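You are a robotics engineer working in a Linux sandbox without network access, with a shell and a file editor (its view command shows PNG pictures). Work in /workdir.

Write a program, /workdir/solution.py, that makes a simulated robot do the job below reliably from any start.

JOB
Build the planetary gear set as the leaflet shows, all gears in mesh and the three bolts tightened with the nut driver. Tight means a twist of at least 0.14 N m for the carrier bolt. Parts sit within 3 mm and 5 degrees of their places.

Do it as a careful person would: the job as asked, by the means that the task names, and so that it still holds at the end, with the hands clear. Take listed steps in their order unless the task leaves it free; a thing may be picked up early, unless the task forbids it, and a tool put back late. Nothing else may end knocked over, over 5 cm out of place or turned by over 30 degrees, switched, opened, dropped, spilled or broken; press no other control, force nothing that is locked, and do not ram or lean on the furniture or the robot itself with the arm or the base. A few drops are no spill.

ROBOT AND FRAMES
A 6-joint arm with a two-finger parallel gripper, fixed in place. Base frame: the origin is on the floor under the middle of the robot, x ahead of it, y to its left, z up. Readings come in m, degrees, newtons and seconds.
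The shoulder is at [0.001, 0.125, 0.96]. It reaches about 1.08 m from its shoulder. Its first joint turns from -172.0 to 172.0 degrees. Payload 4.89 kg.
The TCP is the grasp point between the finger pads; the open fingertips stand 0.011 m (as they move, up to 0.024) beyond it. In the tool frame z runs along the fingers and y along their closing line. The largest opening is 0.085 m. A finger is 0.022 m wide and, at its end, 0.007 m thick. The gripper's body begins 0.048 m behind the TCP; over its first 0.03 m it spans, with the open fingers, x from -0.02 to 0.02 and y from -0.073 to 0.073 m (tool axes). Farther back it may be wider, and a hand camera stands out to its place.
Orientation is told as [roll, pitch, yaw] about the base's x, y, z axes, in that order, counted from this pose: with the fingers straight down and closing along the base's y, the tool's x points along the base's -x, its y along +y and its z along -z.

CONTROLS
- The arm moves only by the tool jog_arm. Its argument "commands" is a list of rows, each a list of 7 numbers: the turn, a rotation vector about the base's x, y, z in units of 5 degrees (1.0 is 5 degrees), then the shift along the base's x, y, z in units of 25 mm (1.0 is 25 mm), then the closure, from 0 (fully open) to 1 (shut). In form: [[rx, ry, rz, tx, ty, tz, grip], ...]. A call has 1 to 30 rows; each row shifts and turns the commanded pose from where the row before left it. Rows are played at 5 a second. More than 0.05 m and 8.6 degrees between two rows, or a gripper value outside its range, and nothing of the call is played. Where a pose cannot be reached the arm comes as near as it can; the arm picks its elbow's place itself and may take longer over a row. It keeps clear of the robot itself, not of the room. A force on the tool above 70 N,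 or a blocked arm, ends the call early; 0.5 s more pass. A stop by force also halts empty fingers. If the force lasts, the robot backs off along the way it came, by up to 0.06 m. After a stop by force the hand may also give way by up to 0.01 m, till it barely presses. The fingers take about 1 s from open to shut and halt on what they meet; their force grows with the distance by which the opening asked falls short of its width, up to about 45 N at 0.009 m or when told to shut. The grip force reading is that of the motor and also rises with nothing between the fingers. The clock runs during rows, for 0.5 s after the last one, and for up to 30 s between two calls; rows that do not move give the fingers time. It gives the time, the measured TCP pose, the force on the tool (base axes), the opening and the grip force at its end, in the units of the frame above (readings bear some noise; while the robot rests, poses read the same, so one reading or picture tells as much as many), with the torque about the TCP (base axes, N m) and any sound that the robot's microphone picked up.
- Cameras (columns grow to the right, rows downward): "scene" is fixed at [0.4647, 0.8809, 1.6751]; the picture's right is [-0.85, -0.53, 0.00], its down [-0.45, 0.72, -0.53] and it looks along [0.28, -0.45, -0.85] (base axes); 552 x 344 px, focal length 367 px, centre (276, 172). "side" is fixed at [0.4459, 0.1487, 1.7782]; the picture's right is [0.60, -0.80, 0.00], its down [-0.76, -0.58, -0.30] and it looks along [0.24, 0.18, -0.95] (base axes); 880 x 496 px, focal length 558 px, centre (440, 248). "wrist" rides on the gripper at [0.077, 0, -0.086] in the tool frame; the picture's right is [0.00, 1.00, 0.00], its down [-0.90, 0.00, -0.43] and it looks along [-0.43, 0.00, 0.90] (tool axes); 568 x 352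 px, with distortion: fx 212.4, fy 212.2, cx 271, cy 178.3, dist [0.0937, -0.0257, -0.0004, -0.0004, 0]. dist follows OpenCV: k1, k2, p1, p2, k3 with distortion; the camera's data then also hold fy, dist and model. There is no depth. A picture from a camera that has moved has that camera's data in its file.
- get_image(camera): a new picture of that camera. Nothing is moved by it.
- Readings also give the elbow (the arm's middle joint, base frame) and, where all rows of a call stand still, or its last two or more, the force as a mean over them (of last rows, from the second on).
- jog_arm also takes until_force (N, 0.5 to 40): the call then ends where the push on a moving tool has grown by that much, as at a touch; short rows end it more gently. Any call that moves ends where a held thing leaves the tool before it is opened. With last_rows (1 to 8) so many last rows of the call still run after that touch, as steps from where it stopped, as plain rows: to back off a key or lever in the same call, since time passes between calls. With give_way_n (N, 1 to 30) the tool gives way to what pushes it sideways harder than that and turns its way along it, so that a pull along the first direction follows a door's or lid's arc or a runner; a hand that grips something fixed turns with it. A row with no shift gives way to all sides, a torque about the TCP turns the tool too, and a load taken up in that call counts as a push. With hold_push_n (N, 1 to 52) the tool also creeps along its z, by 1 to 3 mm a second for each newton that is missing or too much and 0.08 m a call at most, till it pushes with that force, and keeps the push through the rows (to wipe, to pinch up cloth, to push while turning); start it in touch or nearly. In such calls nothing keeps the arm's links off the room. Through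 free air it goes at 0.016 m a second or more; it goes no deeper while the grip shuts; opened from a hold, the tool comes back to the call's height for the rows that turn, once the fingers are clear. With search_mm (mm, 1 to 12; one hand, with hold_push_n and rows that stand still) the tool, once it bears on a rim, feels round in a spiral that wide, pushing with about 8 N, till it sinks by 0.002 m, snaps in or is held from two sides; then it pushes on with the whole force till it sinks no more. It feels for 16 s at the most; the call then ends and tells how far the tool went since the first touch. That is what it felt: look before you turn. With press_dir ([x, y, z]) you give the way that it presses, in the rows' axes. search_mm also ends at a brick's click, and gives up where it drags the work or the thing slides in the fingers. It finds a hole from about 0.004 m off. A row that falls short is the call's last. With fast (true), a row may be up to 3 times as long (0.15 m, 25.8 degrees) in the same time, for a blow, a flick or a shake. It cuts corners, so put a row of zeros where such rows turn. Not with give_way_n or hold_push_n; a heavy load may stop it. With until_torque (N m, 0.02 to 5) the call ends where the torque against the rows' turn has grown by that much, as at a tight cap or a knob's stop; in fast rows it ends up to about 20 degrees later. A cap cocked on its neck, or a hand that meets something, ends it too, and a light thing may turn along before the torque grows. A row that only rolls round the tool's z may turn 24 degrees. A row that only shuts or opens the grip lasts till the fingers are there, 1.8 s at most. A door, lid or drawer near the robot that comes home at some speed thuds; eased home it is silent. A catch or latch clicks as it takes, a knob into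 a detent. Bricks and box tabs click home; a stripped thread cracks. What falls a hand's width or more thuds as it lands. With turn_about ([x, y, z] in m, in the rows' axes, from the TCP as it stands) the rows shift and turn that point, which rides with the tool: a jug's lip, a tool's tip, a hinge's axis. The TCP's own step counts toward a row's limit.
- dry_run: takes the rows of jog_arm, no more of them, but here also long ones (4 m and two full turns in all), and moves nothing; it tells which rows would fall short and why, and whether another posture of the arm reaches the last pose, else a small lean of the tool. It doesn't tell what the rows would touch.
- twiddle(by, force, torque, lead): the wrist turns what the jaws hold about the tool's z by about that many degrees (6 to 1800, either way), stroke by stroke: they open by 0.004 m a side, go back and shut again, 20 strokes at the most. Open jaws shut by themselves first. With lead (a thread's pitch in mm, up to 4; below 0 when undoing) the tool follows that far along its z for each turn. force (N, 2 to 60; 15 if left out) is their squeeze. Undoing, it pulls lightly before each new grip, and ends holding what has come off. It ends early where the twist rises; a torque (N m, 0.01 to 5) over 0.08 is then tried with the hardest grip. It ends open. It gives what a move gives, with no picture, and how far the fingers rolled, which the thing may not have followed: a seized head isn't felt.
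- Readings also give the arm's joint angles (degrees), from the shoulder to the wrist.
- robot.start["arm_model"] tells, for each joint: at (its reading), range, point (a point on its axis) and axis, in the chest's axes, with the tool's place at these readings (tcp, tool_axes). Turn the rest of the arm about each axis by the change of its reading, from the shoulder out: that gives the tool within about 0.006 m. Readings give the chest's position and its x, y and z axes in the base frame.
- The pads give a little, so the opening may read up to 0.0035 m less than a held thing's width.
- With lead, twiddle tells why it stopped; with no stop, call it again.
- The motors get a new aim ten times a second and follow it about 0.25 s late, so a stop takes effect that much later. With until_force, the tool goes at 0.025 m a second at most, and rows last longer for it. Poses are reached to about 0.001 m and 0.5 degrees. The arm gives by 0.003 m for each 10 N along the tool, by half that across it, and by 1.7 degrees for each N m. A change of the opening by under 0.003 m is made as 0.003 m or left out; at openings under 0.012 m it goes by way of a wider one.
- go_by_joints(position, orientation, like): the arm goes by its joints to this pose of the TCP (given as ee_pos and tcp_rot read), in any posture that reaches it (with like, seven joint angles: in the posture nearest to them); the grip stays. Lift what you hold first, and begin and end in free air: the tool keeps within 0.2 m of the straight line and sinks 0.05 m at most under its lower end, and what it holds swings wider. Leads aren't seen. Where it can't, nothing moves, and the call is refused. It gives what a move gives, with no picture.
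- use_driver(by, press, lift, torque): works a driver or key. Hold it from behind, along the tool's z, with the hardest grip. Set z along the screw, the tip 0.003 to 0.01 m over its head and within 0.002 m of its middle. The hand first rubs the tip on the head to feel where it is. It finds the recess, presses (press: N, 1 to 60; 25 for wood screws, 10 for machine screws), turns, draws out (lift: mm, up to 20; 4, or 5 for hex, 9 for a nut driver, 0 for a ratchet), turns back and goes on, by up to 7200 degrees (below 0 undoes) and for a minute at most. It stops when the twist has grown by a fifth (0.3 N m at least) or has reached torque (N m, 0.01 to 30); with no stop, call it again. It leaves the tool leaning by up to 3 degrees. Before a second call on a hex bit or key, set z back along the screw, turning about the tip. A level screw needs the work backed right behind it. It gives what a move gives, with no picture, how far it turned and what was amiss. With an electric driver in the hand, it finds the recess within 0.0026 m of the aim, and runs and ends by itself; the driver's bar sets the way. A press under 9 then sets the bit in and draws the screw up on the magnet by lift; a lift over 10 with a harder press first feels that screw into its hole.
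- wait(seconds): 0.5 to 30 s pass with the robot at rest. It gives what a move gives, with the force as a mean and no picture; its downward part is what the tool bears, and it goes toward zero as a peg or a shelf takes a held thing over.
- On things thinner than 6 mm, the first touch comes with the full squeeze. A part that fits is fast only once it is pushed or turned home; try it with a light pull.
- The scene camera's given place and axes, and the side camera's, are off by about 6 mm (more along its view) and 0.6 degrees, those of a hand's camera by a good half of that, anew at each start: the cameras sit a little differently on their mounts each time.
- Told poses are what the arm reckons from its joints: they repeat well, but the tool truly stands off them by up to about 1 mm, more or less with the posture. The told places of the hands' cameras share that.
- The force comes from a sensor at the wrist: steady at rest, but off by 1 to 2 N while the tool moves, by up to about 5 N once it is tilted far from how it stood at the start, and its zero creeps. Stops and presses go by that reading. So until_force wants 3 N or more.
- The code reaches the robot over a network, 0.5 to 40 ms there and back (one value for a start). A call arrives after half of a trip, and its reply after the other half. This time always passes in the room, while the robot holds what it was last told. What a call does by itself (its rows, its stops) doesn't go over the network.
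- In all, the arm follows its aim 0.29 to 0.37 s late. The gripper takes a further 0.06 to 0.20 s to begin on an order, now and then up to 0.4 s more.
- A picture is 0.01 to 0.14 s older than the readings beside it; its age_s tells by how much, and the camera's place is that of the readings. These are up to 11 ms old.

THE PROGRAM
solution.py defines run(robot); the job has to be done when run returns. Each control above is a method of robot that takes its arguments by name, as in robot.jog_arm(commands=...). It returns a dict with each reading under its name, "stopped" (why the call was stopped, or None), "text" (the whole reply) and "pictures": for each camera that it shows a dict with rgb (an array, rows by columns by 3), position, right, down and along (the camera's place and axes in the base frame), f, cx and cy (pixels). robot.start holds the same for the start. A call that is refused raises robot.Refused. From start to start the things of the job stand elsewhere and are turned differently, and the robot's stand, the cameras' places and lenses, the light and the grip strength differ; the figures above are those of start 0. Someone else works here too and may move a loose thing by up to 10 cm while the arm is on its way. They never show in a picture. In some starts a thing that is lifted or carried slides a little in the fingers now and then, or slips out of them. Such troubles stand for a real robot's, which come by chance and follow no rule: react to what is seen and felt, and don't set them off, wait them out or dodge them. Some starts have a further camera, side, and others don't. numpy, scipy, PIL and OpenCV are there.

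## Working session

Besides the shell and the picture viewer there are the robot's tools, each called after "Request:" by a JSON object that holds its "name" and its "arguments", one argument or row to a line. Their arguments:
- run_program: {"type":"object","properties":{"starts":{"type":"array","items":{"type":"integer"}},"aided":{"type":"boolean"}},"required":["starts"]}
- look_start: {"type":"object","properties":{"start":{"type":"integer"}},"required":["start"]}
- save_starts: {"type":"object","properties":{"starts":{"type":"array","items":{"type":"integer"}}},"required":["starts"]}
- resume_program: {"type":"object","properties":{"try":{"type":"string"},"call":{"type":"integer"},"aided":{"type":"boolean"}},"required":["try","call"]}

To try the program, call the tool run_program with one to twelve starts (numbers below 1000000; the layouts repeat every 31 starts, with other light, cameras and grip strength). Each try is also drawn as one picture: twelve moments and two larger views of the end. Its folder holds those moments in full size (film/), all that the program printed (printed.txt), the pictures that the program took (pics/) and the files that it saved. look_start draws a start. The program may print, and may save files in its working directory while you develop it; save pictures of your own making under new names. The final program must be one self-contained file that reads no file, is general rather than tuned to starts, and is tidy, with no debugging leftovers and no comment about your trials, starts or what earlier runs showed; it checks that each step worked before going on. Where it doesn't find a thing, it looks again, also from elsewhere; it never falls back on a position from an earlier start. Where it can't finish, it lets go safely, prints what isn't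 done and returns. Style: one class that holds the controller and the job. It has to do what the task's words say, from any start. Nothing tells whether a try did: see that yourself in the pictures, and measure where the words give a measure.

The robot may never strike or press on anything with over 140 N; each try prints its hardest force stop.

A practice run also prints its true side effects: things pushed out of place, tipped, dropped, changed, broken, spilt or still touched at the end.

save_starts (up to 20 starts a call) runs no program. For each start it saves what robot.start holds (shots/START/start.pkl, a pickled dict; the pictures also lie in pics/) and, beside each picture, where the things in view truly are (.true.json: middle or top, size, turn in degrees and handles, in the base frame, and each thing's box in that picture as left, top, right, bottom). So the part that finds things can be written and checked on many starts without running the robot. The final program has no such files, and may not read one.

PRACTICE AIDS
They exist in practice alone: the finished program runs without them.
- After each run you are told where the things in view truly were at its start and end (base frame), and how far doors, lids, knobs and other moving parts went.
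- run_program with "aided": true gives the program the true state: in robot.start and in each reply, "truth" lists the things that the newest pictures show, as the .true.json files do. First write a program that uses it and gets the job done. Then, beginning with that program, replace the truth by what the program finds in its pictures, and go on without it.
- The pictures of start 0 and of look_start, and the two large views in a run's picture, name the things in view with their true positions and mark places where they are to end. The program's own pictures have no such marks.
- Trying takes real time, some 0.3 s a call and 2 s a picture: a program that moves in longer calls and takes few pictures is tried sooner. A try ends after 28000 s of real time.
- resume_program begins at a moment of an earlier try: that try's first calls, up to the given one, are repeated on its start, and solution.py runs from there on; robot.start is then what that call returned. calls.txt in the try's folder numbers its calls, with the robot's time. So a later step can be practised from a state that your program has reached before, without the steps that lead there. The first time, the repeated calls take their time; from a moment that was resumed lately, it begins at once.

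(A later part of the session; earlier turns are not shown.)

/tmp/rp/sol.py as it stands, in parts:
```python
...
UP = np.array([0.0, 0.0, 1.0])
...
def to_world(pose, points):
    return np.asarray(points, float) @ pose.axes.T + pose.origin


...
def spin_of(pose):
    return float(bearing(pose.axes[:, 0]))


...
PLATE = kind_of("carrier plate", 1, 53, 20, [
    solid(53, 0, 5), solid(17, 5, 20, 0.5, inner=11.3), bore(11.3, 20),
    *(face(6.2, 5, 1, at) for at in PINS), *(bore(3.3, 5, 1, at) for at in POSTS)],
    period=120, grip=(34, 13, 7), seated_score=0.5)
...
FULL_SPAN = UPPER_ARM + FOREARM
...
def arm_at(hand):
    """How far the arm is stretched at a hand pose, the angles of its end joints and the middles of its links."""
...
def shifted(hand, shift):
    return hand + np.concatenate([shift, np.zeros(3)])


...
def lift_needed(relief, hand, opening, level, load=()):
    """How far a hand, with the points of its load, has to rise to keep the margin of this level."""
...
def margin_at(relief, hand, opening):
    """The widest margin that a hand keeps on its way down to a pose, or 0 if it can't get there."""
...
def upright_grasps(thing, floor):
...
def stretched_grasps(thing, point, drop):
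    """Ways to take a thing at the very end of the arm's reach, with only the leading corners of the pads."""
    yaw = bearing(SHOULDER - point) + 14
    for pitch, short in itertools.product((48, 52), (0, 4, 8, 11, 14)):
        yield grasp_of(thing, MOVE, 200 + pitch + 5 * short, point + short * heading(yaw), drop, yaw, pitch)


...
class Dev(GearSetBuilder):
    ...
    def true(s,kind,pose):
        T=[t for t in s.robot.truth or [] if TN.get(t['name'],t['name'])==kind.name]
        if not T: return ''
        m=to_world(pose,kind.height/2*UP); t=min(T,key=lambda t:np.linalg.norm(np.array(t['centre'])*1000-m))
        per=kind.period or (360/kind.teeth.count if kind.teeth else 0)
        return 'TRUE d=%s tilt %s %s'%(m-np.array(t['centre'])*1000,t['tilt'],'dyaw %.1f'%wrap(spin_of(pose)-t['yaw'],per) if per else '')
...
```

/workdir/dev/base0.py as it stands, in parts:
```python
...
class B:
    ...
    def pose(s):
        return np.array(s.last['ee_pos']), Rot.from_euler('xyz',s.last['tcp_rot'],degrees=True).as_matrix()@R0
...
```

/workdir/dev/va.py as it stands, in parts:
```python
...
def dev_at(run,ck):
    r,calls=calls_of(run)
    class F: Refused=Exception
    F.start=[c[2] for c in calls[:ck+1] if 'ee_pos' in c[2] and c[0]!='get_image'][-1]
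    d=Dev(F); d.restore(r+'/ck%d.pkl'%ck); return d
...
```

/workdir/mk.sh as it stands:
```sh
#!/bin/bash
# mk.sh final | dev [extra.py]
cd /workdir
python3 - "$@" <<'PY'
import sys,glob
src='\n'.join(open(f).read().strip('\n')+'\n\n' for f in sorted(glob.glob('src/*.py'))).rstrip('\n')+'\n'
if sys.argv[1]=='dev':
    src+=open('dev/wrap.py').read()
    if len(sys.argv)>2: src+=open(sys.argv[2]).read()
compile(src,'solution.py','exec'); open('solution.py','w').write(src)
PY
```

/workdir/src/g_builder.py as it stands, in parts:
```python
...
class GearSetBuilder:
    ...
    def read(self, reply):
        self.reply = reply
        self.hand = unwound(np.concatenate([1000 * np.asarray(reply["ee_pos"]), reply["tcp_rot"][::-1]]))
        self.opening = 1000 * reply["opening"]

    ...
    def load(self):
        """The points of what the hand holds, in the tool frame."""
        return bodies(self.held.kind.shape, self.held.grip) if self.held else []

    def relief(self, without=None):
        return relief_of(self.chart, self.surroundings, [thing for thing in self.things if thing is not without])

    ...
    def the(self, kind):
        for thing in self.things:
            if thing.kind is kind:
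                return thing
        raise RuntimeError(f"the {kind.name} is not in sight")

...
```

```bash
cd /workdir && sed -n 272,484p src/g_builder.py
```

```text
    # ------------------------------------------------------------ taking and setting down

    def plan_grasp(self, thing):
        floor = min(self.floor_under(thing), self.bench + CARRIER_FLOOR)
        return best_grasp(thing, floor + 0.01, self.relief(without=thing))

    def approach(self, thing):
        """Brings the open hand over a thing and measures it from there; gives the way to take it, if there is one."""
        grasp, seen = self.plan_grasp(thing), []
        for last in (False, False, True) if grasp else ():
            self.open_to(max(grasp.opening, 50))
            hover = shifted(grasp.hand, 45 * UP)
            turns = (35, -35) if grasp.purpose == RAISE else (70, -70) if self.has_misled(thing) else ()
            sides = [orbited(hover, grasp.point, turn) for turn in turns]
            sides = [pose for pose in sides if reachable(shifted(pose, 40 * UP), 8)] or [self.beside(hover)]
            views = [self.look_from(pose) for pose in (*sides, hover)]
            seen += views
            self.measure(thing, seen if last else views)
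            grasp = self.plan_grasp(thing)
            if not grasp or np.abs(grasp.hand[3:] - hover[3:]).max() < 32 and level_gap(grasp.hand, hover) < 40:
                break
            if last:
                self.travel(shifted(grasp.hand, 45 * UP))
        return grasp

    def has_misled(self, thing):
        """Whether a thing was missed or looked for in vain at the place of this one."""
        return any(level_gap(spot, middle_of(thing)) < 10 for spot in self.empty_spots)

    def shut(self):
        """Shuts the fingers, and gives the tool's frame at the grip."""
        self.open_to(0)
        return hand_frame(self.hand)

    def pinch_off_surface(self, grasp):
        """Pinches a washer that lies flat on a surface, and gives the tool's frame at the grip.

        The fingertips get little hold of it, so they press on the surface, shut softly
        and try anew until it stays in them for a while, just off the surface.
        """
        above = shifted(grasp.hand, 6 * UP)
        for _ in range(8):
            self.open_to(grasp.width + 7)
            self.move(above)
            self.lower(grasp.hand[2] - 4)
            self.play([shifted(self.aim, -5 * UP)])
            for play in (3, 0, -3, -6):
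                self.open_to(grasp.width + play)
            tool = hand_frame(self.hand)
            self.play(self.line(self.aim, above, 3) + [above] * 24)
            if self.opening > grasp.width - 2:
                break
        return tool

    def pick(self, thing, grasp):
        self.open_to(grasp.opening)
        self.move(np.array([*grasp.hand[:2], self.aim[2], *grasp.hand[3:]]))
        if self.lower(grasp.hand[2]) > 2:
            self.rise(40)
            raise RuntimeError(f"the fingers met something beside the {thing.kind.name}")
        flat = thing.kind is WASHER and self.floor_under(thing) < self.bench + PEG_TOP
        tool = self.pinch_off_surface(grasp) if flat else self.shut()
        if abs(self.opening + 1 - grasp.width) > (5 if grasp.purpose == MOVE else 3.5):
            self.empty_spots.append(middle_of(thing))
            self.open_to(grasp.opening)
            self.rise(40)
            raise RuntimeError(f"the fingers missed the {thing.kind.name}")
        self.things = [other for other in self.things if other is not thing]
        grip = relative(tool, grasp.pose)
        grip.origin[1] -= relative(tool, frame(grasp.point)).origin[1]
        pitch = grasp.hand[4]
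        if grasp.purpose != MOVE or thing.fallen and lean_of(thing.pose) < 50:
            pitch = upright_pitch(grip)
        elif lean_of(thing.pose) > 135:
            pitch -= 60 * np.sign(pitch - 1)
        self.held = Record(kind=thing.kind, grip=grip, width=self.opening, purpose=grasp.purpose, release_pitch=pitch, seen=False)
        self.rise(15)

    def free_spots(self, room):
        """Places of the bench that have some room round them and lie well within reach, the nearest first."""
        relief = self.relief()
        space = np.minimum(depth_within(self.chart, relief.layers[0] < self.bench + 1), self.inland - 30)[::10, ::10]
        points = self.chart.points[::10, ::10] + self.bench * UP
        reach = level_gap(points, SHOULDER)
        usable = (space > room) & (reach > 480) & (reach < 830)
        costs = level_gap(points, self.aim) - 5 * np.minimum(space, room + 45)
        return points[usable][np.argsort(costs[usable])]

    def landing(self, hand):
        """A hand pose, moved up or down until the held part or a finger rests on the bench."""
        points = to_world(hand_frame(hand), np.vstack([*gripper(round(self.held.width)).fingers, *self.load()]))
        return shifted(hand, (self.bench - points[:, 2].min()) * UP)

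    def set_down(self):
        """Sets the held part on a free place from which it can be taken well."""
        kind, grip, pitch, relief = self.held.kind, self.held.grip, self.held.release_pitch, self.relief()
        for spot in self.free_spots(kind.radius + 15)[:120:3]:
            outward = bearing(spot - SHOULDER)
            for yaw in sorted(outward + np.arange(0, 360, 30), key=lambda yaw: abs(wrap(yaw - self.aim[3]))):
                hand = np.array([0, 0, 0, yaw, pitch, 0.0])
                hand = self.landing(unwound(shifted(hand, spot - to_world(compose(hand_frame(hand), grip), kind.middle * UP))))
                thing = thing_of(kind, kind.shape, compose(hand_frame(hand), grip))
                if margin_at(relief, shifted(hand, UP), self.held.width + 12) < 8:
                    continue
                if 55 < lean_of(thing.pose) < 115:
                    ways = [way for way in side_grasps(thing, self.bench + 0.01) if way.purpose == RAISE]
                    if margin_at(relief, ways[0].hand, 30) < 14:
                        continue
                self.travel(shifted(hand, 12 * UP))
                self.lower(hand[2] - 2, 4)
                self.let_go(12)
                if lean_of(thing.pose) < 45:
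                    thing.pose.axes = turned(spin_of(thing.pose))
                self.things.append(thing)
                self.rise(35)
                return thing
        raise RuntimeError(f"there is no free place for the {kind.name}")

    def stand_in_rack(self):
        """Stands the held bolt in a free hole of the block's rack."""
        block, depth = self.the(BLOCK), 8
        taken = [middle_of(thing) for thing in self.things if thing is not block]
        hole = max(RACK_HOLES, key=lambda hole: min(level_gap(taken, to_world(block.pose, hole)).min(), 40))
        self.check_grip([self.look()])
        goal = self.way_to_seat(block, frame(hole + (RACK_TOP - depth) * UP), np.arange(0, 360, 10))
        self.views_over(shifted(hand_holding(self.held.grip, compose(block.pose, goal)), 30 * UP), block)
        self.insert(compose(block.pose, goal), depth)
        self.let_go(8)
        self.things.append(racked_bolt(block, hole))
        self.things[-1].pose.axes = block.pose.axes @ goal.axes
        self.rise(35)
        return self.things[-1]

    def stand_driver(self):
        """Puts the held driver into its stand, turned as it was if it came from there, and leaning if the stand is far off."""
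        stand, spins = self.the(STAND), [0] if self.held.purpose == FIT else np.arange(0, 360, 10)
        self.check_grip([self.look()])
        for lean in (0, 2, 4, 6):
            seat = leaning(frame(stand.pose.origin), lean)
            hands = [hand_holding(self.held.grip, compose(seat, frame(ORIGIN, turned(spin)))) for spin in spins]
            if min(arm_at(shifted(hand, 60 * UP)).span for hand in hands) < FULL_SPAN - 6:
                break
        goal = self.way_to_seat(stand, relative(stand.pose, seat), spins)
        self.views_over(shifted(hand_holding(self.held.grip, compose(stand.pose, goal)), 55 * UP), stand)
        self.insert(compose(stand.pose, goal), 22)
        self.let_go(12)
        self.things.append(thing_of(DRIVER, DRIVER_HANDLE, frame(stand.pose.origin)))
        self.rise(60)
        self.measure(self.things[-1], [self.look()])
        return self.things[-1]

    def put_down(self):
        """Frees the hand of what it holds, and gives that thing."""
        if self.held.kind is DRIVER and self.held.purpose != MOVE:
            return self.stand_driver()
        if self.held.kind is BOLT and self.held.purpose != MOVE:
            return self.stand_in_rack()
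        return self.set_down()

    def take(self, kind):
        """Takes a loose part of a kind, first moving it or standing it up if it can't be used as it is."""
        waiting = self.candidates(kind)
        for _ in range(12):
            if not waiting:
                break
            thing = waiting.pop(0)
            grasp = self.approach(thing)
            if grasp and thing.kind is kind:
                self.pick(thing, grasp)
                if grasp.purpose == FIT:
                    return
                waiting.insert(0, self.put_down())
        raise RuntimeError(f"there is no {kind.name} in sight that the fingers can take")

    def candidates(self, kind):
        """The loose things that may be of a kind, the likeliest first."""
        def doubt(thing):
            return self.has_misled(thing), thing.score < 0.35, thing.kind is not kind, level_gap(thing.pose.origin, SHOULDER)

        alike = [thing for thing in self.things
                 if thing.kind is kind or thing.kind.colour == kind.colour == "brass" and not thing.checked]
        return sorted(alike, key=doubt)

    # ------------------------------------------------------------ fitting

    def way_to_seat(self, base, seat, spins):
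        """A seat in a thing, turned by that one of the spins which leaves the hand the most room."""
        relief, opening, options = self.relief(without=base), self.held.width + 6, []
        for spin in spins:
            goal = compose(seat, frame(ORIGIN, turned(spin)))
            hand = hand_holding(self.held.grip, compose(base.pose, goal))
            margin = margin_at(relief, hand, opening)
            if margin:
                cost = crowding(base, hand, opening) + 1 / margin + 0.001 * abs(wrap(hand[3] - bearing(hand[:3] - SHOULDER)))
                options.append((cost, spin, goal))
        if not options:
            raise RuntimeError(f"the hand has no room to seat the {self.held.kind.name}")
        return min(options)[-1]

    def check_grip(self, views):
        """Measures the held part's pose in the fingers."""
        kind, grip = self.held.kind, self.held.grip
        local = suited([changed(view, eye=relative(view.tool, frame(view.eye)).origin, axes=view.axes @ view.tool.axes)
                        for view in views], kind)
        if kind is RING:
            pivot = (fingertip(self.held.width) - 5) * UP
            guesses = [nudged(grip, np.array([0, 0, 0, sag, 0, turn]), pivot)
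                       for sag in np.arange(-4, 4.1, 0.5) for turn in np.arange(-3, 3.1, 0.75)]
            grip = refine(local, kind.shape, search(local, kind.shape, guesses, 0), (0.3, 0.3, 0.2, 1, 0.5, 1), pivot)
        elif kind is BOLT and self.held.purpose == RAISE:
            pivot = to_world(grip, (kind.grip[1] - 1) * UP)
            guesses = [nudged(grip, np.array([*(slide * grip.axes[:, 2]), skew, tilt, 0]), pivot)
```

```bash
cd /workdir && cat dev/wrap.py | head -150; cat dev/pre.py; cat dev/res.sh; cat dev/key.sh dev/seg.sh; grep -n "CK\|TROUBLE" runs/051_start310/log.txt | head -40
```

```text
# ================= development wrapper (not part of the final file)
import pickle, time, traceback, os
np.set_printoptions(precision=2,suppress=True,linewidth=200)
LOG=open('log.txt','w')
def log(*a): print(*a,file=LOG,flush=True)
MAXT=14
TN={'blue nut driver':'nut driver','tool block':"driver's stand",'planet carrier':'carrier','bronze thrust washer':'bronze washer','carrier bolt':'bolt'}
def ov(view,shape,pose,n=240,label='',half=None,dots=True):
    e=outline(shape,pose,view); uv=e.pixels
    if len(uv)==0: uv=project(view,pose.origin[None])
    c=(uv.min(0)+uv.max(0))/2; half=half or max((uv.max(0)-uv.min(0)).max()*0.75,22)
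    k=n/2/half; M=np.array([[1/k,0,c[0]-half],[0,1/k,c[1]-half]])
    a=cv2.warpAffine(view.image[:,:,::-1].copy(),M,(n,n),flags=cv2.INTER_CUBIC|cv2.WARP_INVERSE_MAP)
    a=(255*(np.clip(a,0,255)/255.)**0.7).astype(np.uint8)
    if dots:
        for q,ok in list(zip((uv-c+half)*k,sample(view.clear,uv)))[::2]:
            if ok>.5: cv2.circle(a,tuple(np.round(q).astype(int)),1,(255,0,255),-1)
    cv2.putText(a,label,(3,12),0,.4,(0,255,255),1)
    return a
def strip(r): return {**r,'pictures':{c:{a:b for a,b in p.items() if a!='rgb'} for c,p in r.get('pictures',{}).items()}}
KNOWN={'time','chest axes','chest position','grasp_force','contact_force',"joints allow a turn about the tool's z of",'tcp_rot','pictures','moment','elbow','mean force','opening','truth','text','joint angles','ee_pos','fingers rolled','strokes','stops so far'}
class Proxy:
    def __init__(s,robot): s._r=robot; s.start=robot.start; s.Refused=robot.Refused; s.n=0; s.truth=robot.start.get('truth'); s.pics=[]; s.calls=[('start',{},strip(robot.start))]
    def __getattr__(s,name):
        f=getattr(s._r,name)
        def g(**k):
            r=f(**k); s.n+=1; s.calls.append((name,k,strip(r)))
            if name=='get_image':
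                s.truth=r.get('truth'); return r
            odd={a:b for a,b in r.items() if a not in KNOWN and not a.startswith('stopped')}
            if odd: log('ODD #%d'%s.n,odd)
            s.state={a:r[a] for a in ('ee_pos','tcp_rot','opening') if a in r}
            o={a:b for a,b in k.items() if a!='commands'}
            extra=r['text'].split('chest axes')[-1].split('\n',1)[-1][:400].replace('\n',' | ') if name not in('jog_arm','wait') else ''
            log('   #%d %s %s %s t=%.0f'%(s.n,name[:3],len(k.get('commands',[])),o or '',r['time']),np.array(r['ee_pos'])*1000,np.array(r['tcp_rot'][::-1]),'F',r['contact_force'],'M',r['moment'],'op %.1f'%(r['opening']*1000),r['grasp_force'],(r['stopped'] or '').replace('the force on the tool changed by as much as was asked','FORCE').split('; the commanded')[0][:160],r.get('sound') or '','REACH' if 'out of reach' in r['text'] else '',extra)
            return r
        return g
class Dev(GearSetBuilder):
    def __init__(s,robot):
        s.done=0; s.ims=[]; s.troubles=0; s.t0=time.time(); super().__init__(Proxy(robot)); s.robot.state=robot.start
    def true(s,kind,pose):
        T=[t for t in s.robot.truth or [] if TN.get(t['name'],t['name'])==kind.name]
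        if not T: return ''
        m=to_world(pose,kind.height/2*UP); t=min(T,key=lambda t:np.linalg.norm(np.array(t['centre'])*1000-m))
        per=kind.period or (360/kind.teeth.count if kind.teeth else 0)
        return 'TRUE d=%s tilt %s %s'%(m-np.array(t['centre'])*1000,t['tilt'],'dyaw %.1f'%wrap(spin_of(pose)-t['yaw'],per) if per else '')
    def take_stock(s,views):
        super().take_stock(views)
        log('STOCK #%d'%s.robot.n,len(views),'views;','; '.join('%s %.2f %s L%.0f%s'%(t.kind.name,t.score,middle_of(t).round().astype(int),lean_of(t.pose),' FALLEN'*t.fallen) for t in s.things))
        h=s.relief().layers[0]; cv2.imwrite('relief%d.png'%s.robot.n,cv2.applyColorMap(np.clip(np.sqrt(np.maximum(h-s.bench,0))*18,0,255).astype(np.uint8),cv2.COLORMAP_INFERNO).T.swapaxes(0,2).transpose(1,0,2)[::-1,::-1])
    def calibrate(s,v):
        super().calibrate(v); log('CALIBRATED',s.mount,s.bench)
    def measure(s,thing,views):
        old=middle_of(thing)
        try: super().measure(thing,views)
        finally:
            for v in views[-(3 if len(views)>2 else 1):]: s.ims.append(ov(v,thing.shape,thing.pose,label='#%d %s %.2f'%(s.robot.n,thing.kind.name[:8],thing.score)))
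        log('MEASURE #%d'%s.robot.n,thing.kind.name,'%.2f'%thing.score,middle_of(thing),'moved',middle_of(thing)-old,'lean %.1f spin %.1f'%(lean_of(thing.pose),spin_of(thing.pose)),s.true(thing.kind,thing.pose))
    def pick(s,thing,g):
        log('PICK #%d'%s.robot.n,thing.kind.name,g.purpose,'cost %.1f'%g.cost,g.hand,g.opening); super().pick(thing,g)
    def check_grip(s,views):
        old=s.held.grip
        try: super().check_grip(views)
        finally:
            if s.held:
                new=s.held.grip; k=s.held.kind; w=compose(views[-1].tool,new)
                log('GRIP #%d'%s.robot.n,k.name,new.origin,'change',new.origin-old.origin,Rotation.from_matrix(new.axes@old.axes.T).as_rotvec(degrees=True),'score %.2f'%score_of(suited(views[-1:],k),k.shape,w),s.true(k,w))
                s.ims.append(ov(views[-1],k.shape,w,label='#%d held'%s.robot.n))
    def insert(s,seat,depth):
        n=s.robot.n; k=s.held.kind.name
        try: super().insert(seat,depth)
        finally: log('INSERT #%d'%s.robot.n,k,'lowerings',sum('until_force' in c[1] for c in s.robot.calls[-(s.robot.n-n):]),'left %.1f'%(s.hand[2]-hand_holding(s.held.grip,seat)[2]) if s.held else '')
    def planet_phase(s,views):
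        r=super().planet_phase(views); c=s.the(CARRIER)
        log('PHASE %.1f'%r,np.array([tooth_phase(views,compose(c.pose,frame(pin+GEAR_SEAT*UP)),PLANET.teeth) for pin in PINS]).ravel()); return r
    def look(s):
        s.view=super().look(); return s.view
    def sits(s,kind,seat,view):
        r=super().sits(kind,seat,view); c=s.the(CARRIER); w=compose(c.pose,seat)
        shape=[changed(piece, weight=0) for piece in c.shape] + placed(kind.shape, seat); pose=refine(suited([view], kind), shape, c.pose, (2, 2, 0, 0, 0, 0))
        log('SITS #%d'%s.robot.n,kind.name,r,'%.2f gap %.1f'%(score_of(suited([view],kind),shape,pose),level_gap(pose.origin,c.pose.origin)),'clarity %.3f'%tooth_phase([view],w,kind.teeth)[1] if kind.teeth else ''); return r
    def attempt(s,step):
        def wrapped(f):
            def g():
                try: return f()
                except Exception as e:
                    log('TROUBLE #%d'%s.robot.n,repr(e),'in',[x.name for x in traceback.extract_tb(e.__traceback__)][1:])
                    if not isinstance(e,RuntimeError): log(traceback.format_exc())
                    s.robot.get_image(camera='scene'); s.look(); s.troubles+=1
                    log('TRUTH',[(t['name'][-9:],[round(1000*x) for x in t['centre']],t['tilt']) for t in s.robot.truth or []])
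                    if s.troubles>MAXT: raise SystemError('too many troubles')
                    raise
            return g
        s.recover=wrapped(lambda: GearSetBuilder.recover(s))
        r=super().attempt(wrapped(step))
        if not r: s.done+=1; s.checkpoint()
        return r
    def steps(s): return list(super().steps())[s.done:]
    def wind_back(s,home):
        s.home=home; return super().wind_back(home)
    def stroke(s):
        r=super().stroke(); log('STROKE #%d'%s.robot.n,r,'level %.1f'%(s.hand[2]-s.home[2]),s.home,'real %.0fs'%(time.time()-s.t0)); return r
    def draw_tight(s,rest):
        r=super().draw_tight(rest); log('TIGHT #%d'%s.robot.n,r,'level %.1f'%(s.hand[2]-s.home[2])); return r
    def seen_in_seat(s,kind,seat,n):
        try: return super().seen_in_seat(kind,seat,n)
        finally:
            w=compose(s.the(CARRIER).pose,seat)
            s.ims.append(ov(s.view,kind.shape,w,label='#%d seated?'%s.robot.n,half=max(45,kind.radius*2.2)))
            log('CONFIRM #%d'%s.robot.n,kind.name,len(s.fitted),s.true(kind,w),'real %.0fs'%(time.time()-s.t0))
    def checkpoint(s):
        st={k:v for k,v in vars(s).items() if k not in('robot','ims','view','reply','t0','recover','troubles','slip','candidates','free_bench','pick')}
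        st['things']=[(t.kind.name,{a:b for a,b in vars(t).items() if a not in('kind','shape')}) for t in s.things]
        st['fitted']=[(p.kind.name,p.seat,p.carrier_spin) for p in s.fitted]
        st['chart']=(s.chart.low,s.chart.low+np.array(s.chart.size[::-1])*s.chart.cell-0.01,s.chart.cell)
        st['held']=s.held and (s.held.kind.name,{a:b for a,b in vars(s.held).items() if a!='kind'})
        st['heads']=[t.shape is BOLT_HEAD for t in s.things]; log('CK',s.robot.n)
        pickle.dump(st,open('ck%d.pkl'%s.robot.n,'wb'))
    def restore(s,path):
        st=pickle.load(open(path,'rb')); K={k.name:k for k in (BLOCK,CARRIER,RING,PLATE,DRIVER,STAND,SUN,PLANET,THRUST,WASHER,NEEDLE,BOLT)}; vars(s).update(st)
        s.slip=None; s.robot.n=int(path.split('ck')[-1][:-4]); s.read(s.robot.start); s.aim=s.hand.copy(); s.aim[4:]=0; s.chart=chart_of(*st['chart']); s.free_bench=s.chart,(s.surroundings<s.bench+1)&(s.inland>0)
        if hasattr(s.robot._r,'get_image'): s.robot.start={**s.robot.start,'pictures':s.robot._r.get_image(camera='scene')['pictures']}
        s.fitted=[Record(kind=K[n],seat=p,carrier_spin=c) for n,p,c in st['fitted']]
        s.things=[Record(kind=K[n],shape=assembly_shape(s.fitted) if n=='carrier' else K[n].shape,**{'fallen':False,**d}) for n,d in st['things']]
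        if s.held: s.held=Record(kind=K[s.held[0]],**{'seen':False,**s.held[1]}); s.aim=st['aim']
        for t in s.things:
            if t.kind is DRIVER and lean_of(t.pose)<45: t.shape=DRIVER_HANDLE
        for t,h in zip(s.things,st.get('heads',[])):
            if h: t.shape=BOLT_HEAD
    def finish_log(s):
        ims=s.ims
        for i in range(0,len(ims),28):
            part=ims[i:i+28]
            while len(part)%7: part.append(part[0]*0)
            cv2.imwrite('sheet%d.png'%(i//28),np.vstack([np.hstack(part[j:j+7]) for j in range(0,len(part),7)]))
        pickle.dump(s.robot.calls,open('calls.pkl','wb')); pickle.dump(s.mount,open('mount.pkl','wb'))
def run(robot):
    d=Dev(robot)
    try: main(d)
    except Exception:
        log(traceback.format_exc()); print(traceback.format_exc()[-300:])
    finally:
        import resource; log('END real %.0fs cpu %.0fs mem %d'%(time.time()-d.t0,time.process_time(),resource.getrusage(0).ru_maxrss/1000)); d.finish_log()
def main(d): d.build()
def drop(d,kind,at,height=64,yaw=None):
    """practice only: takes a part, lets it fall over a place, and has the program fetch it again"""
    log('DROPTEST',kind.name,at)
    if d.attempt(lambda: d.take(kind)): log('DROPTEST no take'); return
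    hand=d.aim.copy(); hand[4:]=0; hand[3]=bearing(at-SHOULDER) if yaw is None else yaw
import sys; sys.path.insert(0,'/workdir/dev')
from replay import *
G=code(); globals().update(G); exec(open('/workdir/dev/va.py').read())
#!/bin/bash
# res.sh RUN CALL [extra body file]: dev build which resumes from a checkpoint
cd /workdir; R=runs/$1; { echo; echo "def main(d):"; echo "    d.restore('/workdir/$R/ck$2.pkl')"; if [ -n "$3" ]; then sed 's/^/    /' $3; else echo "    d.build()"; fi; } > /tmp/extra.py; ./mk.sh dev /tmp/extra.py; echo $R
grep -v '^   #' /workdir/runs/$1/log.txt | awk -v a=$2 -v b=$3 'match($0,/#[0-9]+/){n=substr($0,RSTART+1,RLENGTH-1)+0} n>=a&&n<=b' | grep -v '^TRUTH\|^STOCK\|^CK' | sed -e 's/  */ /g' -e 's/real.*//' -e 's/MEASURE/M/' -e 's/RuntimeError//' | cut -c1-${4:-150}
#!/bin/bash
# seg.sh RUNDIRSUFFIX FROM TO : log lines between two call numbers, short
awk -v a=$2 -v b=$3 'match($0,/#[0-9]+/){n=substr($0,RSTART+1,RLENGTH-1)+0} n>=a&&n<=b' /workdir/runs/$1/log.txt | grep -v '^TRUTH\|^STOCK\|^CK' | sed -e 's/  */ /g' -e "s/{'until_force': /{/" -e 's/stopped in row/stop/' -e 's/t=[0-9]* //' -e 's/ jog / /' | cut -c1-${4:-170}
20:STOCK #35 16 views; wooden block 0.75 [700 562 756] L0; carrier 0.72 [804 339 760] L0; carrier plate 0.69 [875 681 753] L0; ring gear 0.68 [790 104 758] L0; nut driver 0.69 [769 -18 827] L0; driver's stand 0.30 [768 -17 753] L0; thrust bearing 0.90 [646 231 747] L0; planet gear 0.83 [682 157 751] L0; planet gear 0.78 [545  56 750] L0; planet gear 0.77 [557 -12 750] L0; sun gear 0.55 [614 399 757] L0; bronze washer 0.83 [724 533 761] L0; bronze washer 0.81 [732 581 761] L0; bronze washer 0.77 [714 486 762] L0; bronze washer 0.78 [742 628 761] L0; needle bearing 0.77 [646 330 750] L0; needle bearing 0.72 [575 694 752] L0; needle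 bearing 0.64 [775 717 751] L0; bolt 0.48 [528 382 750] L94; bolt 0.47 [561 618 748] L70; bolt 0.46 [716 800 750] L93; bolt 0.43 [789 731 746] L74; needle bearing 0.29 [670 655 755] L97; bolt 0.25 [644 533 753] L75
27:STOCK #47 16 views; wooden block 0.78 [698 566 755] L0; carrier plate 0.77 [873 687 751] L0; carrier 0.74 [803 344 758] L0; ring gear 0.69 [791 108 756] L0; nut driver 0.73 [770 -13 826] L0; driver's stand 0.27 [770 -14 750] L0; thrust bearing 0.89 [645 236 745] L0; planet gear 0.84 [681 161 750] L0; planet gear 0.78 [558  -8 749] L0; planet gear 0.78 [545  59 749] L0; sun gear 0.56 [612 403 756] L0; bronze washer 0.85 [721 538 760] L0; bronze washer 0.83 [730 585 760] L0; bronze washer 0.79 [738 632 760] L0; bronze washer 0.77 [712 491 760] L0; needle bearing 0.81 [646 334 749] L0; needle bearing 0.72 [571 697 751] L0; needle bearing 0.72 [769 720 749] L0; bolt 0.48 [558 622 747] L73; bolt 0.47 [525 385 749] L94; bolt 0.45 [711 802 751] L92; bolt 0.25 [641 538 753] L77; needle bearing 0.26 [667 658 754] L97
29:CK 47
38:PICK #57 bronze washer fit cost 1.2 [712.22 490.59 779.17  48.     0.     0.  ] 42
55:CK 71
60:PICK #76 bronze washer fit cost 1.2 [721.24 538.52 779.17  48.     0.     0.  ] 42
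77:CK 90
82:PICK #95 bronze washer fit cost 1.1 [729.8  585.73 779.17  48.     0.     0.  ] 42
99:CK 109
104:PICK #114 bronze washer fit cost 9.6 [736.65 630.49 780.47  48.    -8.     0.  ] 42
121:CK 128
126:PICK #133 needle bearing fit cost 0.8 [646.06 333.64 768.34  72.     0.     0.  ] 30
143:CK 147
148:PICK #152 needle bearing fit cost 0.1 [572.04 697.86 768.34  48.     0.     0.  ] 30
166:CK 167
171:PICK #172 needle bearing move cost 225.6 [766.72 716.69 768.75  48.   -25.     0.  ] 30
185:PICK #186 needle bearing fit cost 0.0 [569.8  549.44 768.34  48.     0.     0.  ] 30
202:CK 200
211:PICK #210 planet gear fit cost 0.8 [545.35  59.61 766.42 -31.66   0.     0.  ] 53.5
228:CK 224
233:PICK #229 planet gear fit cost 0.0 [557.54  -8.14 766.42  -1.91   0.     0.  ] 53.5
250:CK 243
255:PICK #248 planet gear fit cost 0.1 [681.56 161.56 766.42   9.24   0.     0.  ] 53.5
273:CK 263
278:PICK #268 sun gear fit cost 0.0 [611.72 404.06 800.17  33.81   0.     0.  ] 34.4
296:CK 282
301:PICK #287 ring gear fit cost 0.0 [774.66 168.23 765.1   15.12   0.     0.  ] 23.5
320:CK 302
321:TROUBLE #302 RuntimeError('there is no carrier plate in sight that the fingers can take') in ['fit', 'bring_to_seat', 'take']
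339:STOCK #334 14 views; wooden block 0.82 [698 566 755] L0; carrier plate 0.81 [873 687 750] L0; carrier 0.68 [803 344 758] L0; nut driver 0.69 [770 -13 825] L0; driver's stand 0.32 [769 -13 751] L0; thrust bearing 0.91 [645 236 745] L0; bolt 0.53 [525 386 748] L87; bolt 0.49 [558 622 748] L77; bolt 0.49 [712 807 748] L102; bolt 0.30 [757 609 753] L80; bolt 0.24 [643 542 750] L79
340:TROUBLE #334 RuntimeError('there is no carrier plate in sight that the fingers can take') in ['fit', 'bring_to_seat', 'take']
358:STOCK #366 14 views; wooden block 0.81 [698 566 755] L0; carrier plate 0.82 [872 687 751] L0; carrier 0.69 [803 344 758] L0; nut driver 0.73 [770 -13 825] L0; driver's stand 0.28 [770 -14 751] L0; thrust bearing 0.89 [645 236 745] L0; bolt 0.55 [525 387 748] L84; bolt 0.49 [557 622 748] L78; bolt 0.44 [710 805 749] L92; bolt 0.25 [640 538 753] L79; bolt 0.25 [758 611 749] L88
359:TROUBLE #366 RuntimeError('there is no carrier plate in sight that the fingers can take') in ['fit', 'bring_to_seat', 'take']
379:STOCK #401 15 views; wooden block 0.79 [697 565 755] L0; carrier plate 0.79 [872 687 751] L0; carrier 0.68 [803 344 758] L0; nut driver 0.71 [770 -13 825] L0; driver's stand 0.29 [769 -13 751] L0; thrust bearing 0.90 [645 236 746] L0; bolt 0.50 [558 621 750] L79; bolt 0.48 [525 386 748] L96; bolt 0.47 [711 804 749] L90; bolt 0.27 [759 613 749] L90; bolt 0.25 [744 539 751] L84
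380:TROUBLE #401 RuntimeError('there is no carrier plate in sight that the fingers can take') in ['fit', 'bring_to_seat', 'take']
398:STOCK #433 14 views; wooden block 0.80 [698 566 755] L0; carrier plate 0.83 [872 687 751] L0; carrier 0.68 [803 344 758] L0; nut driver 0.71 [770 -13 825] L0; driver's stand 0.28 [769 -14 752] L0; thrust bearing 0.88 [645 236 746] L0; bolt 0.54 [525 386 748] L88; bolt 0.50 [558 622 747] L76; bolt 0.49 [711 805 748] L90; bolt 0.22 [640 541 755] L76; bolt 0.22 [738 660 751] L82
399:TROUBLE #433 RuntimeError('there is no carrier plate in sight that the fingers can take') in ['fit', 'bring_to_seat', 'take']
420:STOCK #470 16 views; wooden block 0.79 [698 566 755] L0; carrier plate 0.82 [872 687 751] L0; carrier 0.68 [803 344 758] L0; nut driver 0.73 [770 -13 825] L0; driver's stand 0.30 [770 -14 751] L0; thrust bearing 0.88 [645 236 745] L0; bolt 0.55 [526 386 748] L98; bolt 0.49 [558 622 748] L75; bolt 0.47 [711 805 748] L89; bolt 0.24 [643 545 751] L81; bolt 0.23 [757 610 751] L96
421:TROUBLE #470 RuntimeError('there is no carrier plate in sight that the fingers can take') in ['fit', 'bring_to_seat', 'take']
440:STOCK #503 14 views; wooden block 0.79 [698 566 755] L0; carrier plate 0.82 [873 688 750] L0; carrier 0.66 [803 344 758] L0; nut driver 0.68 [770 -13 825] L0; driver's stand 0.32 [769 -13 752] L0; thrust bearing 0.90 [645 236 745] L0; bolt 0.52 [558 622 748] L78; bolt 0.51 [526 386 748] L92; bolt 0.38 [713 806 747] L91; bolt 0.28 [757 605 753] L91; bolt 0.26 [641 537 758] L100
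```

```bash
cd /workdir && cat dev/replay.py | head -80; cat dev/va.py | head -60; ls runs/051_start310 | head -40; ls shots | tr '\n' ' '
```

```text
"""replay(run, upto=None, own=False) -> (G, d): plays recorded replies into the current code."""
import sys,os,glob,pickle,traceback,numpy as np
from PIL import Image
class End(BaseException): pass
import functools
@functools.lru_cache(None)
def calls_of(run):
    run=sorted(glob.glob('/workdir/runs/'+run+'*'),key=len)[0]
    calls=pickle.load(open(run+'/calls.pkl','rb'))
    files=sorted(glob.glob(run+'/pics/*_wrist.png'),key=lambda f:int(os.path.basename(f).split('_')[0]))
    i=0
    for name,k,r in calls:
        if r['pictures']:
            if 'wrist' in r['pictures']: stem=files[i][:-len('wrist.png')]; i+=1
            for c,p in r['pictures'].items(): p['file']=stem+c+'.png'
    return run,calls
def with_rgb(r):
    for p in r['pictures'].values(): p['rgb']=np.array(Image.open(p['file']).convert('RGB')) if os.path.exists(p['file']) else None
    return r
class Fake:
    class Refused(Exception): pass
    def __init__(s,calls,upto): s.calls=calls; s.i=0; s.start=with_rgb(calls[0][2]); s.upto=upto or len(calls)-1
    def __getattr__(s,name):
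        def g(**k):
            s.i+=1
            if s.i>s.upto: print('END at',s.i,name); raise End()
            n,k0,r=s.calls[s.i]
            if n!=name: print('DIVERGED at',s.i,name,n); raise End()
            return with_rgb(r)
        return g
def code(run=None):
    src=open(run+'/solution.py').read() if run else '\n'.join(open(f).read() for f in sorted(glob.glob('/workdir/src/*.py')))+open('/workdir/dev/wrap.py').read()
    os.makedirs('/tmp/rp',exist_ok=True); os.chdir('/tmp/rp'); open('sol.py','w').write(src)
    G={'__name__':'sol'}; exec(compile(src,'/tmp/rp/sol.py','exec'),G); return G
def replay(run,upto=None,own=False,main=None):
    run,calls=calls_of(run); G=code(run if own else None)
    d=G['Dev'](Fake(calls,upto)); G['frames']=[]
    try: (main or G['main'])(d)
    except BaseException as e:
        if not isinstance(e,End): traceback.print_exc(limit=-3)
        tb=e.__traceback__; G['frames']={}
        while tb: G['frames'][tb.tb_frame.f_code.co_name]=tb.tb_frame.f_locals; tb=tb.tb_next
    return G,d
def views_at(run,nums):
    run,calls=calls_of(run); mount=pickle.load(open(run+'/mount.pkl','rb')); out=[]
    for n in nums:
        st=[c[2] for c in calls[:n] if 'ee_pos' in c[2] and c[0]!='get_image'][-1]; r=with_rgb(calls[n][2])
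        hand=np.r_[np.array(st['ee_pos'])*1000,st['tcp_rot'][::-1]]; tool=hand_frame(hand); P=gripper(round(st['opening']*1000))
        v=hidden(make_view(r['pictures']['wrist'],mount),[to_world(tool,p) for p in P.fingers+P.linkage]); out.append(changed(v,tool=tool,truth=r.get('truth'),opening=st['opening']*1000))
    return out
def sv(run,end):
    r,calls=calls_of(run); nums=[]; i=end
    while i>0 and (calls[i][0]!='get_image' or [c[2] for c in calls[:i] if c[0]!='get_image'][-1]['ee_pos'][2]>0.95):
        if calls[i][0]=='get_image' and calls[i][1]['camera']=='wrist': nums.append(i)
        i-=1
    return views_at(run,nums[::-1])
def dev_at(run,ck):
    r,calls=calls_of(run)
    class F: Refused=Exception
    F.start=[c[2] for c in calls[:ck+1] if 'ee_pos' in c[2] and c[0]!='get_image'][-1]
    d=Dev(F); d.restore(r+'/ck%d.pkl'%ck); return d
def grid(ims,n,path='/tmp/o.png'):
    ims=list(ims)
    while len(ims)%n: ims.append(ims[0]*0)
    cv2.imwrite(path,np.vstack([np.hstack(ims[i:i+n]) for i in range(0,len(ims),n)]))
calls.pkl
calls.txt
ck109.pkl
ck128.pkl
ck147.pkl
ck167.pkl
ck200.pkl
ck224.pkl
ck243.pkl
ck263.pkl
ck282.pkl
ck302.pkl
ck47.pkl
ck71.pkl
ck90.pkl
film
film.png
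log.txt
mount.pkl
pics
printed.txt
relief334.png
relief35.png
relief366.png
relief401.png
relief433.png
relief47.png
relief470.png
relief503.png
relief535.png
relief570.png
relief602.png
sheet0.png
sheet1.png
solution.py
0 1 10 11 12 13 14 15 16 17 18 19 2 20 21 22 23 24 25 26 27 28 29 3 30 31 35 4 5 6 62 66 7 8 9 
```

```bash
cd /workdir && ls runs/051_start310/film; ls runs/*.png | tail -3
```

```text
00_0s.png
01_34s.png
02_60s.png
03_156s.png
04_220s.png
05_305s.png
06_381s.png
07_530s.png
08_727s.png
09_924s.png
10_1075s.png
11_1226s.pngls: cannot access 'runs/*.png': No such file or directory
```

View /workdir/runs/051_start310/film.png

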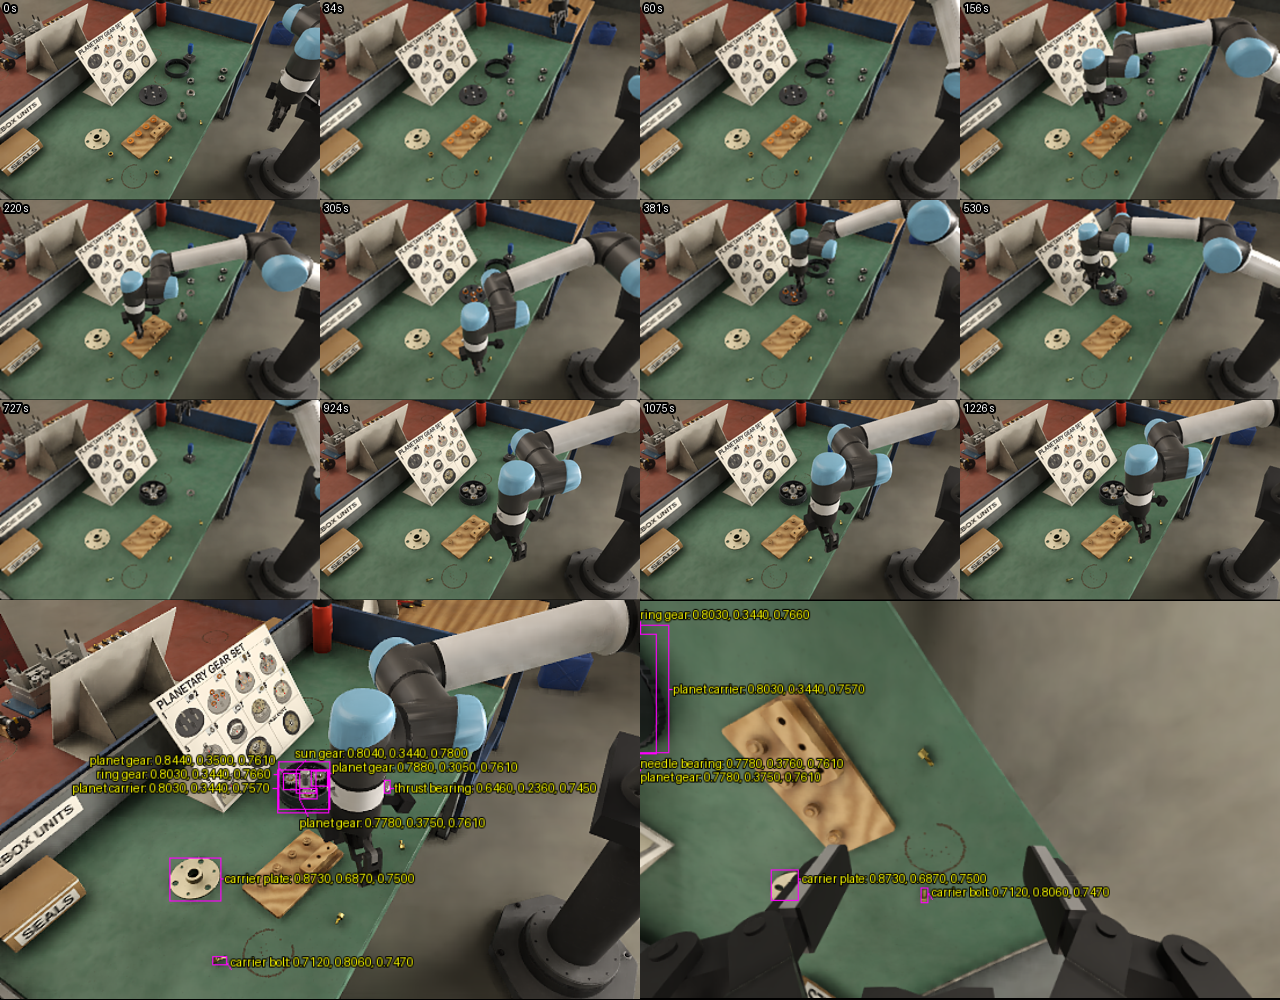

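```bash
cd /workdir && cat > /tmp/far.py <<'E'
import json,glob,numpy as np,collections
R=collections.defaultdict(list)
for d in sorted(glob.glob('shots/*')):
    seen={}
    for f in glob.glob(d+'/**/*.true.json',recursive=True):
        T=json.load(open(f)); T=T if isinstance(T,list) else T.get('things',T)
        for t in T:
            c=np.array(t['centre'])*1000; seen[(t['name'],tuple(c.round()))]=c
    m=collections.defaultdict(float)
    for (n,_),c in seen.items(): m[n]=max(m[n],np.hypot(c[0]-60,c[1]))
    for n,r in m.items(): R[n].append((round(r),d[6:]))
for n,l in R.items(): print(n,len(l),sorted(l)[::-1][:7])
E
python3 /tmp/far.py | grep -i "bearing\|gear\|bolt\|plate\|carrier\|washer\|driver\|block"
```

```text
planet carrier 35 [(833, '10'), (820, '62'), (820, '31'), (820, '0'), (801, '13'), (788, '20'), (786, '18')]
bronze thrust washer 35 [(932, '17'), (928, '62'), (928, '31'), (928, '0'), (919, '22'), (902, '66'), (902, '4')]
needle bearing 35 [(1027, '20'), (1019, '1'), (1013, '62'), (1013, '31'), (1013, '0'), (1006, '28'), (1001, '30')]
planet gear 35 [(868, '25'), (853, '26'), (835, '2'), (797, '11'), (754, '19'), (718, '6'), (712, '30')]
sun gear 35 [(937, '9'), (936, '30'), (925, '14'), (921, '18'), (912, '16'), (904, '5'), (903, '17')]
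ring gear 35 [(809, '6'), (787, '13'), (778, '20'), (773, '18'), (770, '29'), (764, '26'), (761, '17')]
carrier plate 35 [(1064, '62'), (1064, '31'), (1064, '0'), (1034, '9'), (1032, '66'), (1032, '4'), (1032, '35')]
thrust bearing 35 [(755, '29'), (741, '1'), (734, '13'), (690, '11'), (686, '17'), (675, '6'), (655, '23')]
carrier bolt 35 [(1037, '62'), (1037, '31'), (1037, '0'), (973, '20'), (954, '25'), (949, '3'), (916, '17')]
```

```bash
cd /workdir && cat > /tmp/t.py <<'E'
exec(open('/workdir/dev/pre.py').read())
d=dev_at('051_start310',302)
p=d.the(PLATE); print(p.pose.origin,spin_of(p.pose),d.bench)
rel=d.relief(without=p)
L=[]
for g in upright_grasps(p,d.bench+0.01):
    L.append((max(arm_at(g.hand).span,arm_at(shifted(g.hand,60*UP)).span),g))
L.sort(key=lambda x:x[0])
for s,g in L[:8]: print(round(s,1),round(arm_at(g.hand).span,1),g.hand,round(arm_at(g.hand).twist),margin_at(rel,g.hand,46),[round(float(lift_needed(rel,g.hand,46,l)),1) for l in range(4)])
print(FULL_SPAN)
pt=to_world(p.pose,13*UP)
for g in stretched_grasps(p,pt,6.5): print(round(arm_at(shifted(g.hand,60*UP)).span,1),round(arm_at(g.hand).span,1),g.hand,round(arm_at(g.hand).twist),margin_at(rel,g.hand,46),[round(float(lift_needed(rel,g.hand,46,l)),1) for l in range(4)])
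E
python3 /tmp/t.py; grep -h "PICK.*carrier plate" runs/0*_start{0,31,124}/log.txt | tail
```

```text
[872.58 687.31 740.99] 51.96851719405089 740.4333613493562
806.8 806.8 [ 866.    681.8   771.29 -140.03   46.      0.  ] 174 0 [2.6, 2.6, 2.6, 2.6]
808.7 808.7 [ 867.29  680.55  771.29 -128.03   46.      0.  ] 164 0 [6.8, 6.8, 6.8, 6.8]
812.0 812.0 [865.   683.29 771.29 207.97  46.     0.  ] -176 0 [-8.1, -8.1, -8.1, -8.1]
817.1 817.1 [ 866.9   682.55  772.08 -140.03   40.      0.  ] 174 0 [-8.2, -8.2, -8.2, -8.2]
817.1 817.1 [866.9  682.55 772.08  39.97 -40.     0.  ] -6 0 [-8.2, -8.2, -8.2, -8.2]
817.4 817.4 [ 868.81  679.6   771.29 -116.03   46.      0.  ] 152 0 [-2.5, -2.5, -2.5, -2.5]
818.8 818.8 [868.01 681.47 772.08  51.97 -40.     0.  ] -17 0 [-8.2, -8.2, -8.2, -8.2]
818.8 818.8 [ 868.01  681.47  772.08 -128.03   40.      0.  ] 163 0 [-8.2, -8.2, -8.2, -8.2]
817.0
802.2 807.3 [ 867.35  680.05  770.97 -125.77   48.      0.  ] 162 0 [15.5, 15.5, 15.5, 15.5]
798.3 803.4 [ 865.01  676.81  770.97 -125.77   48.      0.  ] 162 0 [16.2, 16.2, 16.2, 16.2]
794.4 799.5 [ 862.67  673.56  770.97 -125.77   48.      0.  ] 162 0 [16.8, 16.8, 16.8, 16.8]
791.5 796.6 [ 860.92  671.13  770.97 -125.77   48.      0.  ] 162 0 [17.2, 17.2, 17.2, 17.2]
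788.6 793.7 [ 859.16  668.69  770.97 -125.77   48.      0.  ] 162 0 [17.6, 17.6, 17.6, 17.6]
797.3 803.7 [ 866.95  679.5   770.24 -125.77   52.      0.  ] 163 0 [35.2, 35.2, 35.2, 35.2]
793.4 799.9 [ 864.61  676.26  770.24 -125.77   52.      0.  ] 163 0 [35.8, 35.8, 35.8, 35.8]
789.5 796.0 [ 862.28  673.01  770.24 -125.77   52.      0.  ] 163 0 [36.3, 36.3, 36.3, 36.3]
786.5 793.1 [ 860.52  670.58  770.24 -125.77   52.      0.  ] 163 0 [36.7, 36.7, 36.7, 36.7]
783.6 790.2 [ 858.77  668.14  770.24 -125.77   52.      0.  ] 163 0 [37.0, 37.0, 37.0, 37.0]
PICK #289 carrier plate move cost 249.4 [ 867.5   680.75  769.82 -128.17   46.      0.  ] 46
PICK #303 carrier plate fit cost 0.1 [640.35 359.39 769.38  37.54   0.     0.  ] 46
PICK #297 carrier plate move cost 249.4 [ 868.3   680.8   769.75 -128.18   46.      0.  ] 46
PICK #311 carrier plate fit cost 0.1 [629.99 359.47 769.32  26.68   0.     0.  ] 46
```

```bash
cd /workdir && grep -H "TROUBLE.*not where it was seen" runs/0{2,3,5}*/log.txt | sed -e 's/RuntimeError//' -e 's/ in \[.*//' -e 's/runs.//' -e 's/.log.txt:TROUBLE//' | awk '{k=$1" "$4" "$5; if(!(k in s)){s[k]=1; print}}' | cut -c1-90 | head -50; bash dev/key.sh 051_start329 0 2000 | grep "M #[0-9]* carrier 0" | cut -c1-100 | awk 'NR%2==1'
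```

```text
023_start1 #27 ('the carrier is not where it was seen')
023_start10 #387 ('the ring gear is not where it was seen')
023_start14 #344 ('the carrier is not where it was seen')
023_start19 #227 ('the planet gear is not where it was seen')
023_start28 #357 ('the carrier is not where it was seen')
023_start4 #17 ('the carrier is not where it was seen')
023_start4 #221 ('the needle bearing is not where it was seen')
023_start7 #266 ('the carrier is not where it was seen')
023_start7 #299 ('the ring gear is not where it was seen')
025_start12 #395 ('the bolt is not where it was seen')
025_start13 #285 ('the carrier plate is not where it was seen')
025_start2 #627 ('the nut driver is not where it was seen')
026_start6 #391 ('the planet gear is not where it was seen')
026_start8 #371 ('the bolt is not where it was seen')
027_start12 #297 ('the sun gear is not where it was seen')
028_start12 #172 ('the nut driver is not where it was seen')
029_start22 #142 ('the needle bearing is not where it was seen')
029_start23 #710 ('the bolt is not where it was seen')
030_start150 #517 ('the bolt is not where it was seen')
031_start124 #270 ('the bolt is not where it was seen')
031_start124 #436 ('the needle bearing is not where it was seen')
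036_start232 #656 ('the planet gear is not where it was seen')
036_start235 #240 ('the needle bearing is not where it was seen')
051_start329 #121 ('the needle bearing is not where it was seen')
M #53 carrier 0.62 [581.66 318.93 757.32] moved [-0.5 0.38 0.39] lean 0.0 spin 105.5 TRUE d=[-0.34 -
M #91 carrier 0.69 [582.12 318.71 757.32] moved [0.23 0.09 0. ] lean 0.0 spin 105.3 TRUE d=[ 0.12 -0
M #168 carrier 0.79 [581.9 318.65 757.32] moved [-0.42 0.26 -0.34] lean 0.0 spin 105.3 TRUE d=[-0.1 
M #220 carrier 0.68 [581.76 318.7 757.32] moved [-0.33 -0.01 0. ] lean 0.0 spin 105.4 TRUE d=[-0.24 
M #309 carrier 0.75 [581.58 318.39 757.32] moved [-0.05 0.03 0. ] lean 0.0 spin 105.2 TRUE d=[-0.42 
M #347 carrier 0.72 [581.56 318.69 757.32] moved [-0.29 0.18 0. ] lean 0.0 spin 105.2 TRUE d=[-0.44 
M #518 carrier 0.62 [564.87 320.91 757.32] moved [-0.03 0.23 0. ] lean 0.0 spin 108.5 TRUE d=[-0.13 
M #617 carrier 0.62 [564.71 321.19 757.32] moved [-0.3 0.46 0. ] lean 0.0 spin 108.2 TRUE d=[-0.29 1
M #698 carrier 0.61 [565.16 321.14 757.32] moved [0.11 0.23 0. ] lean 0.0 spin 109.6 TRUE d=[0.16 0.
M #792 carrier 0.57 [565.69 321.26 757.32] moved [-0.02 0.45 0. ] lean 0.0 spin 108.3 TRUE d=[0.69 0
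```

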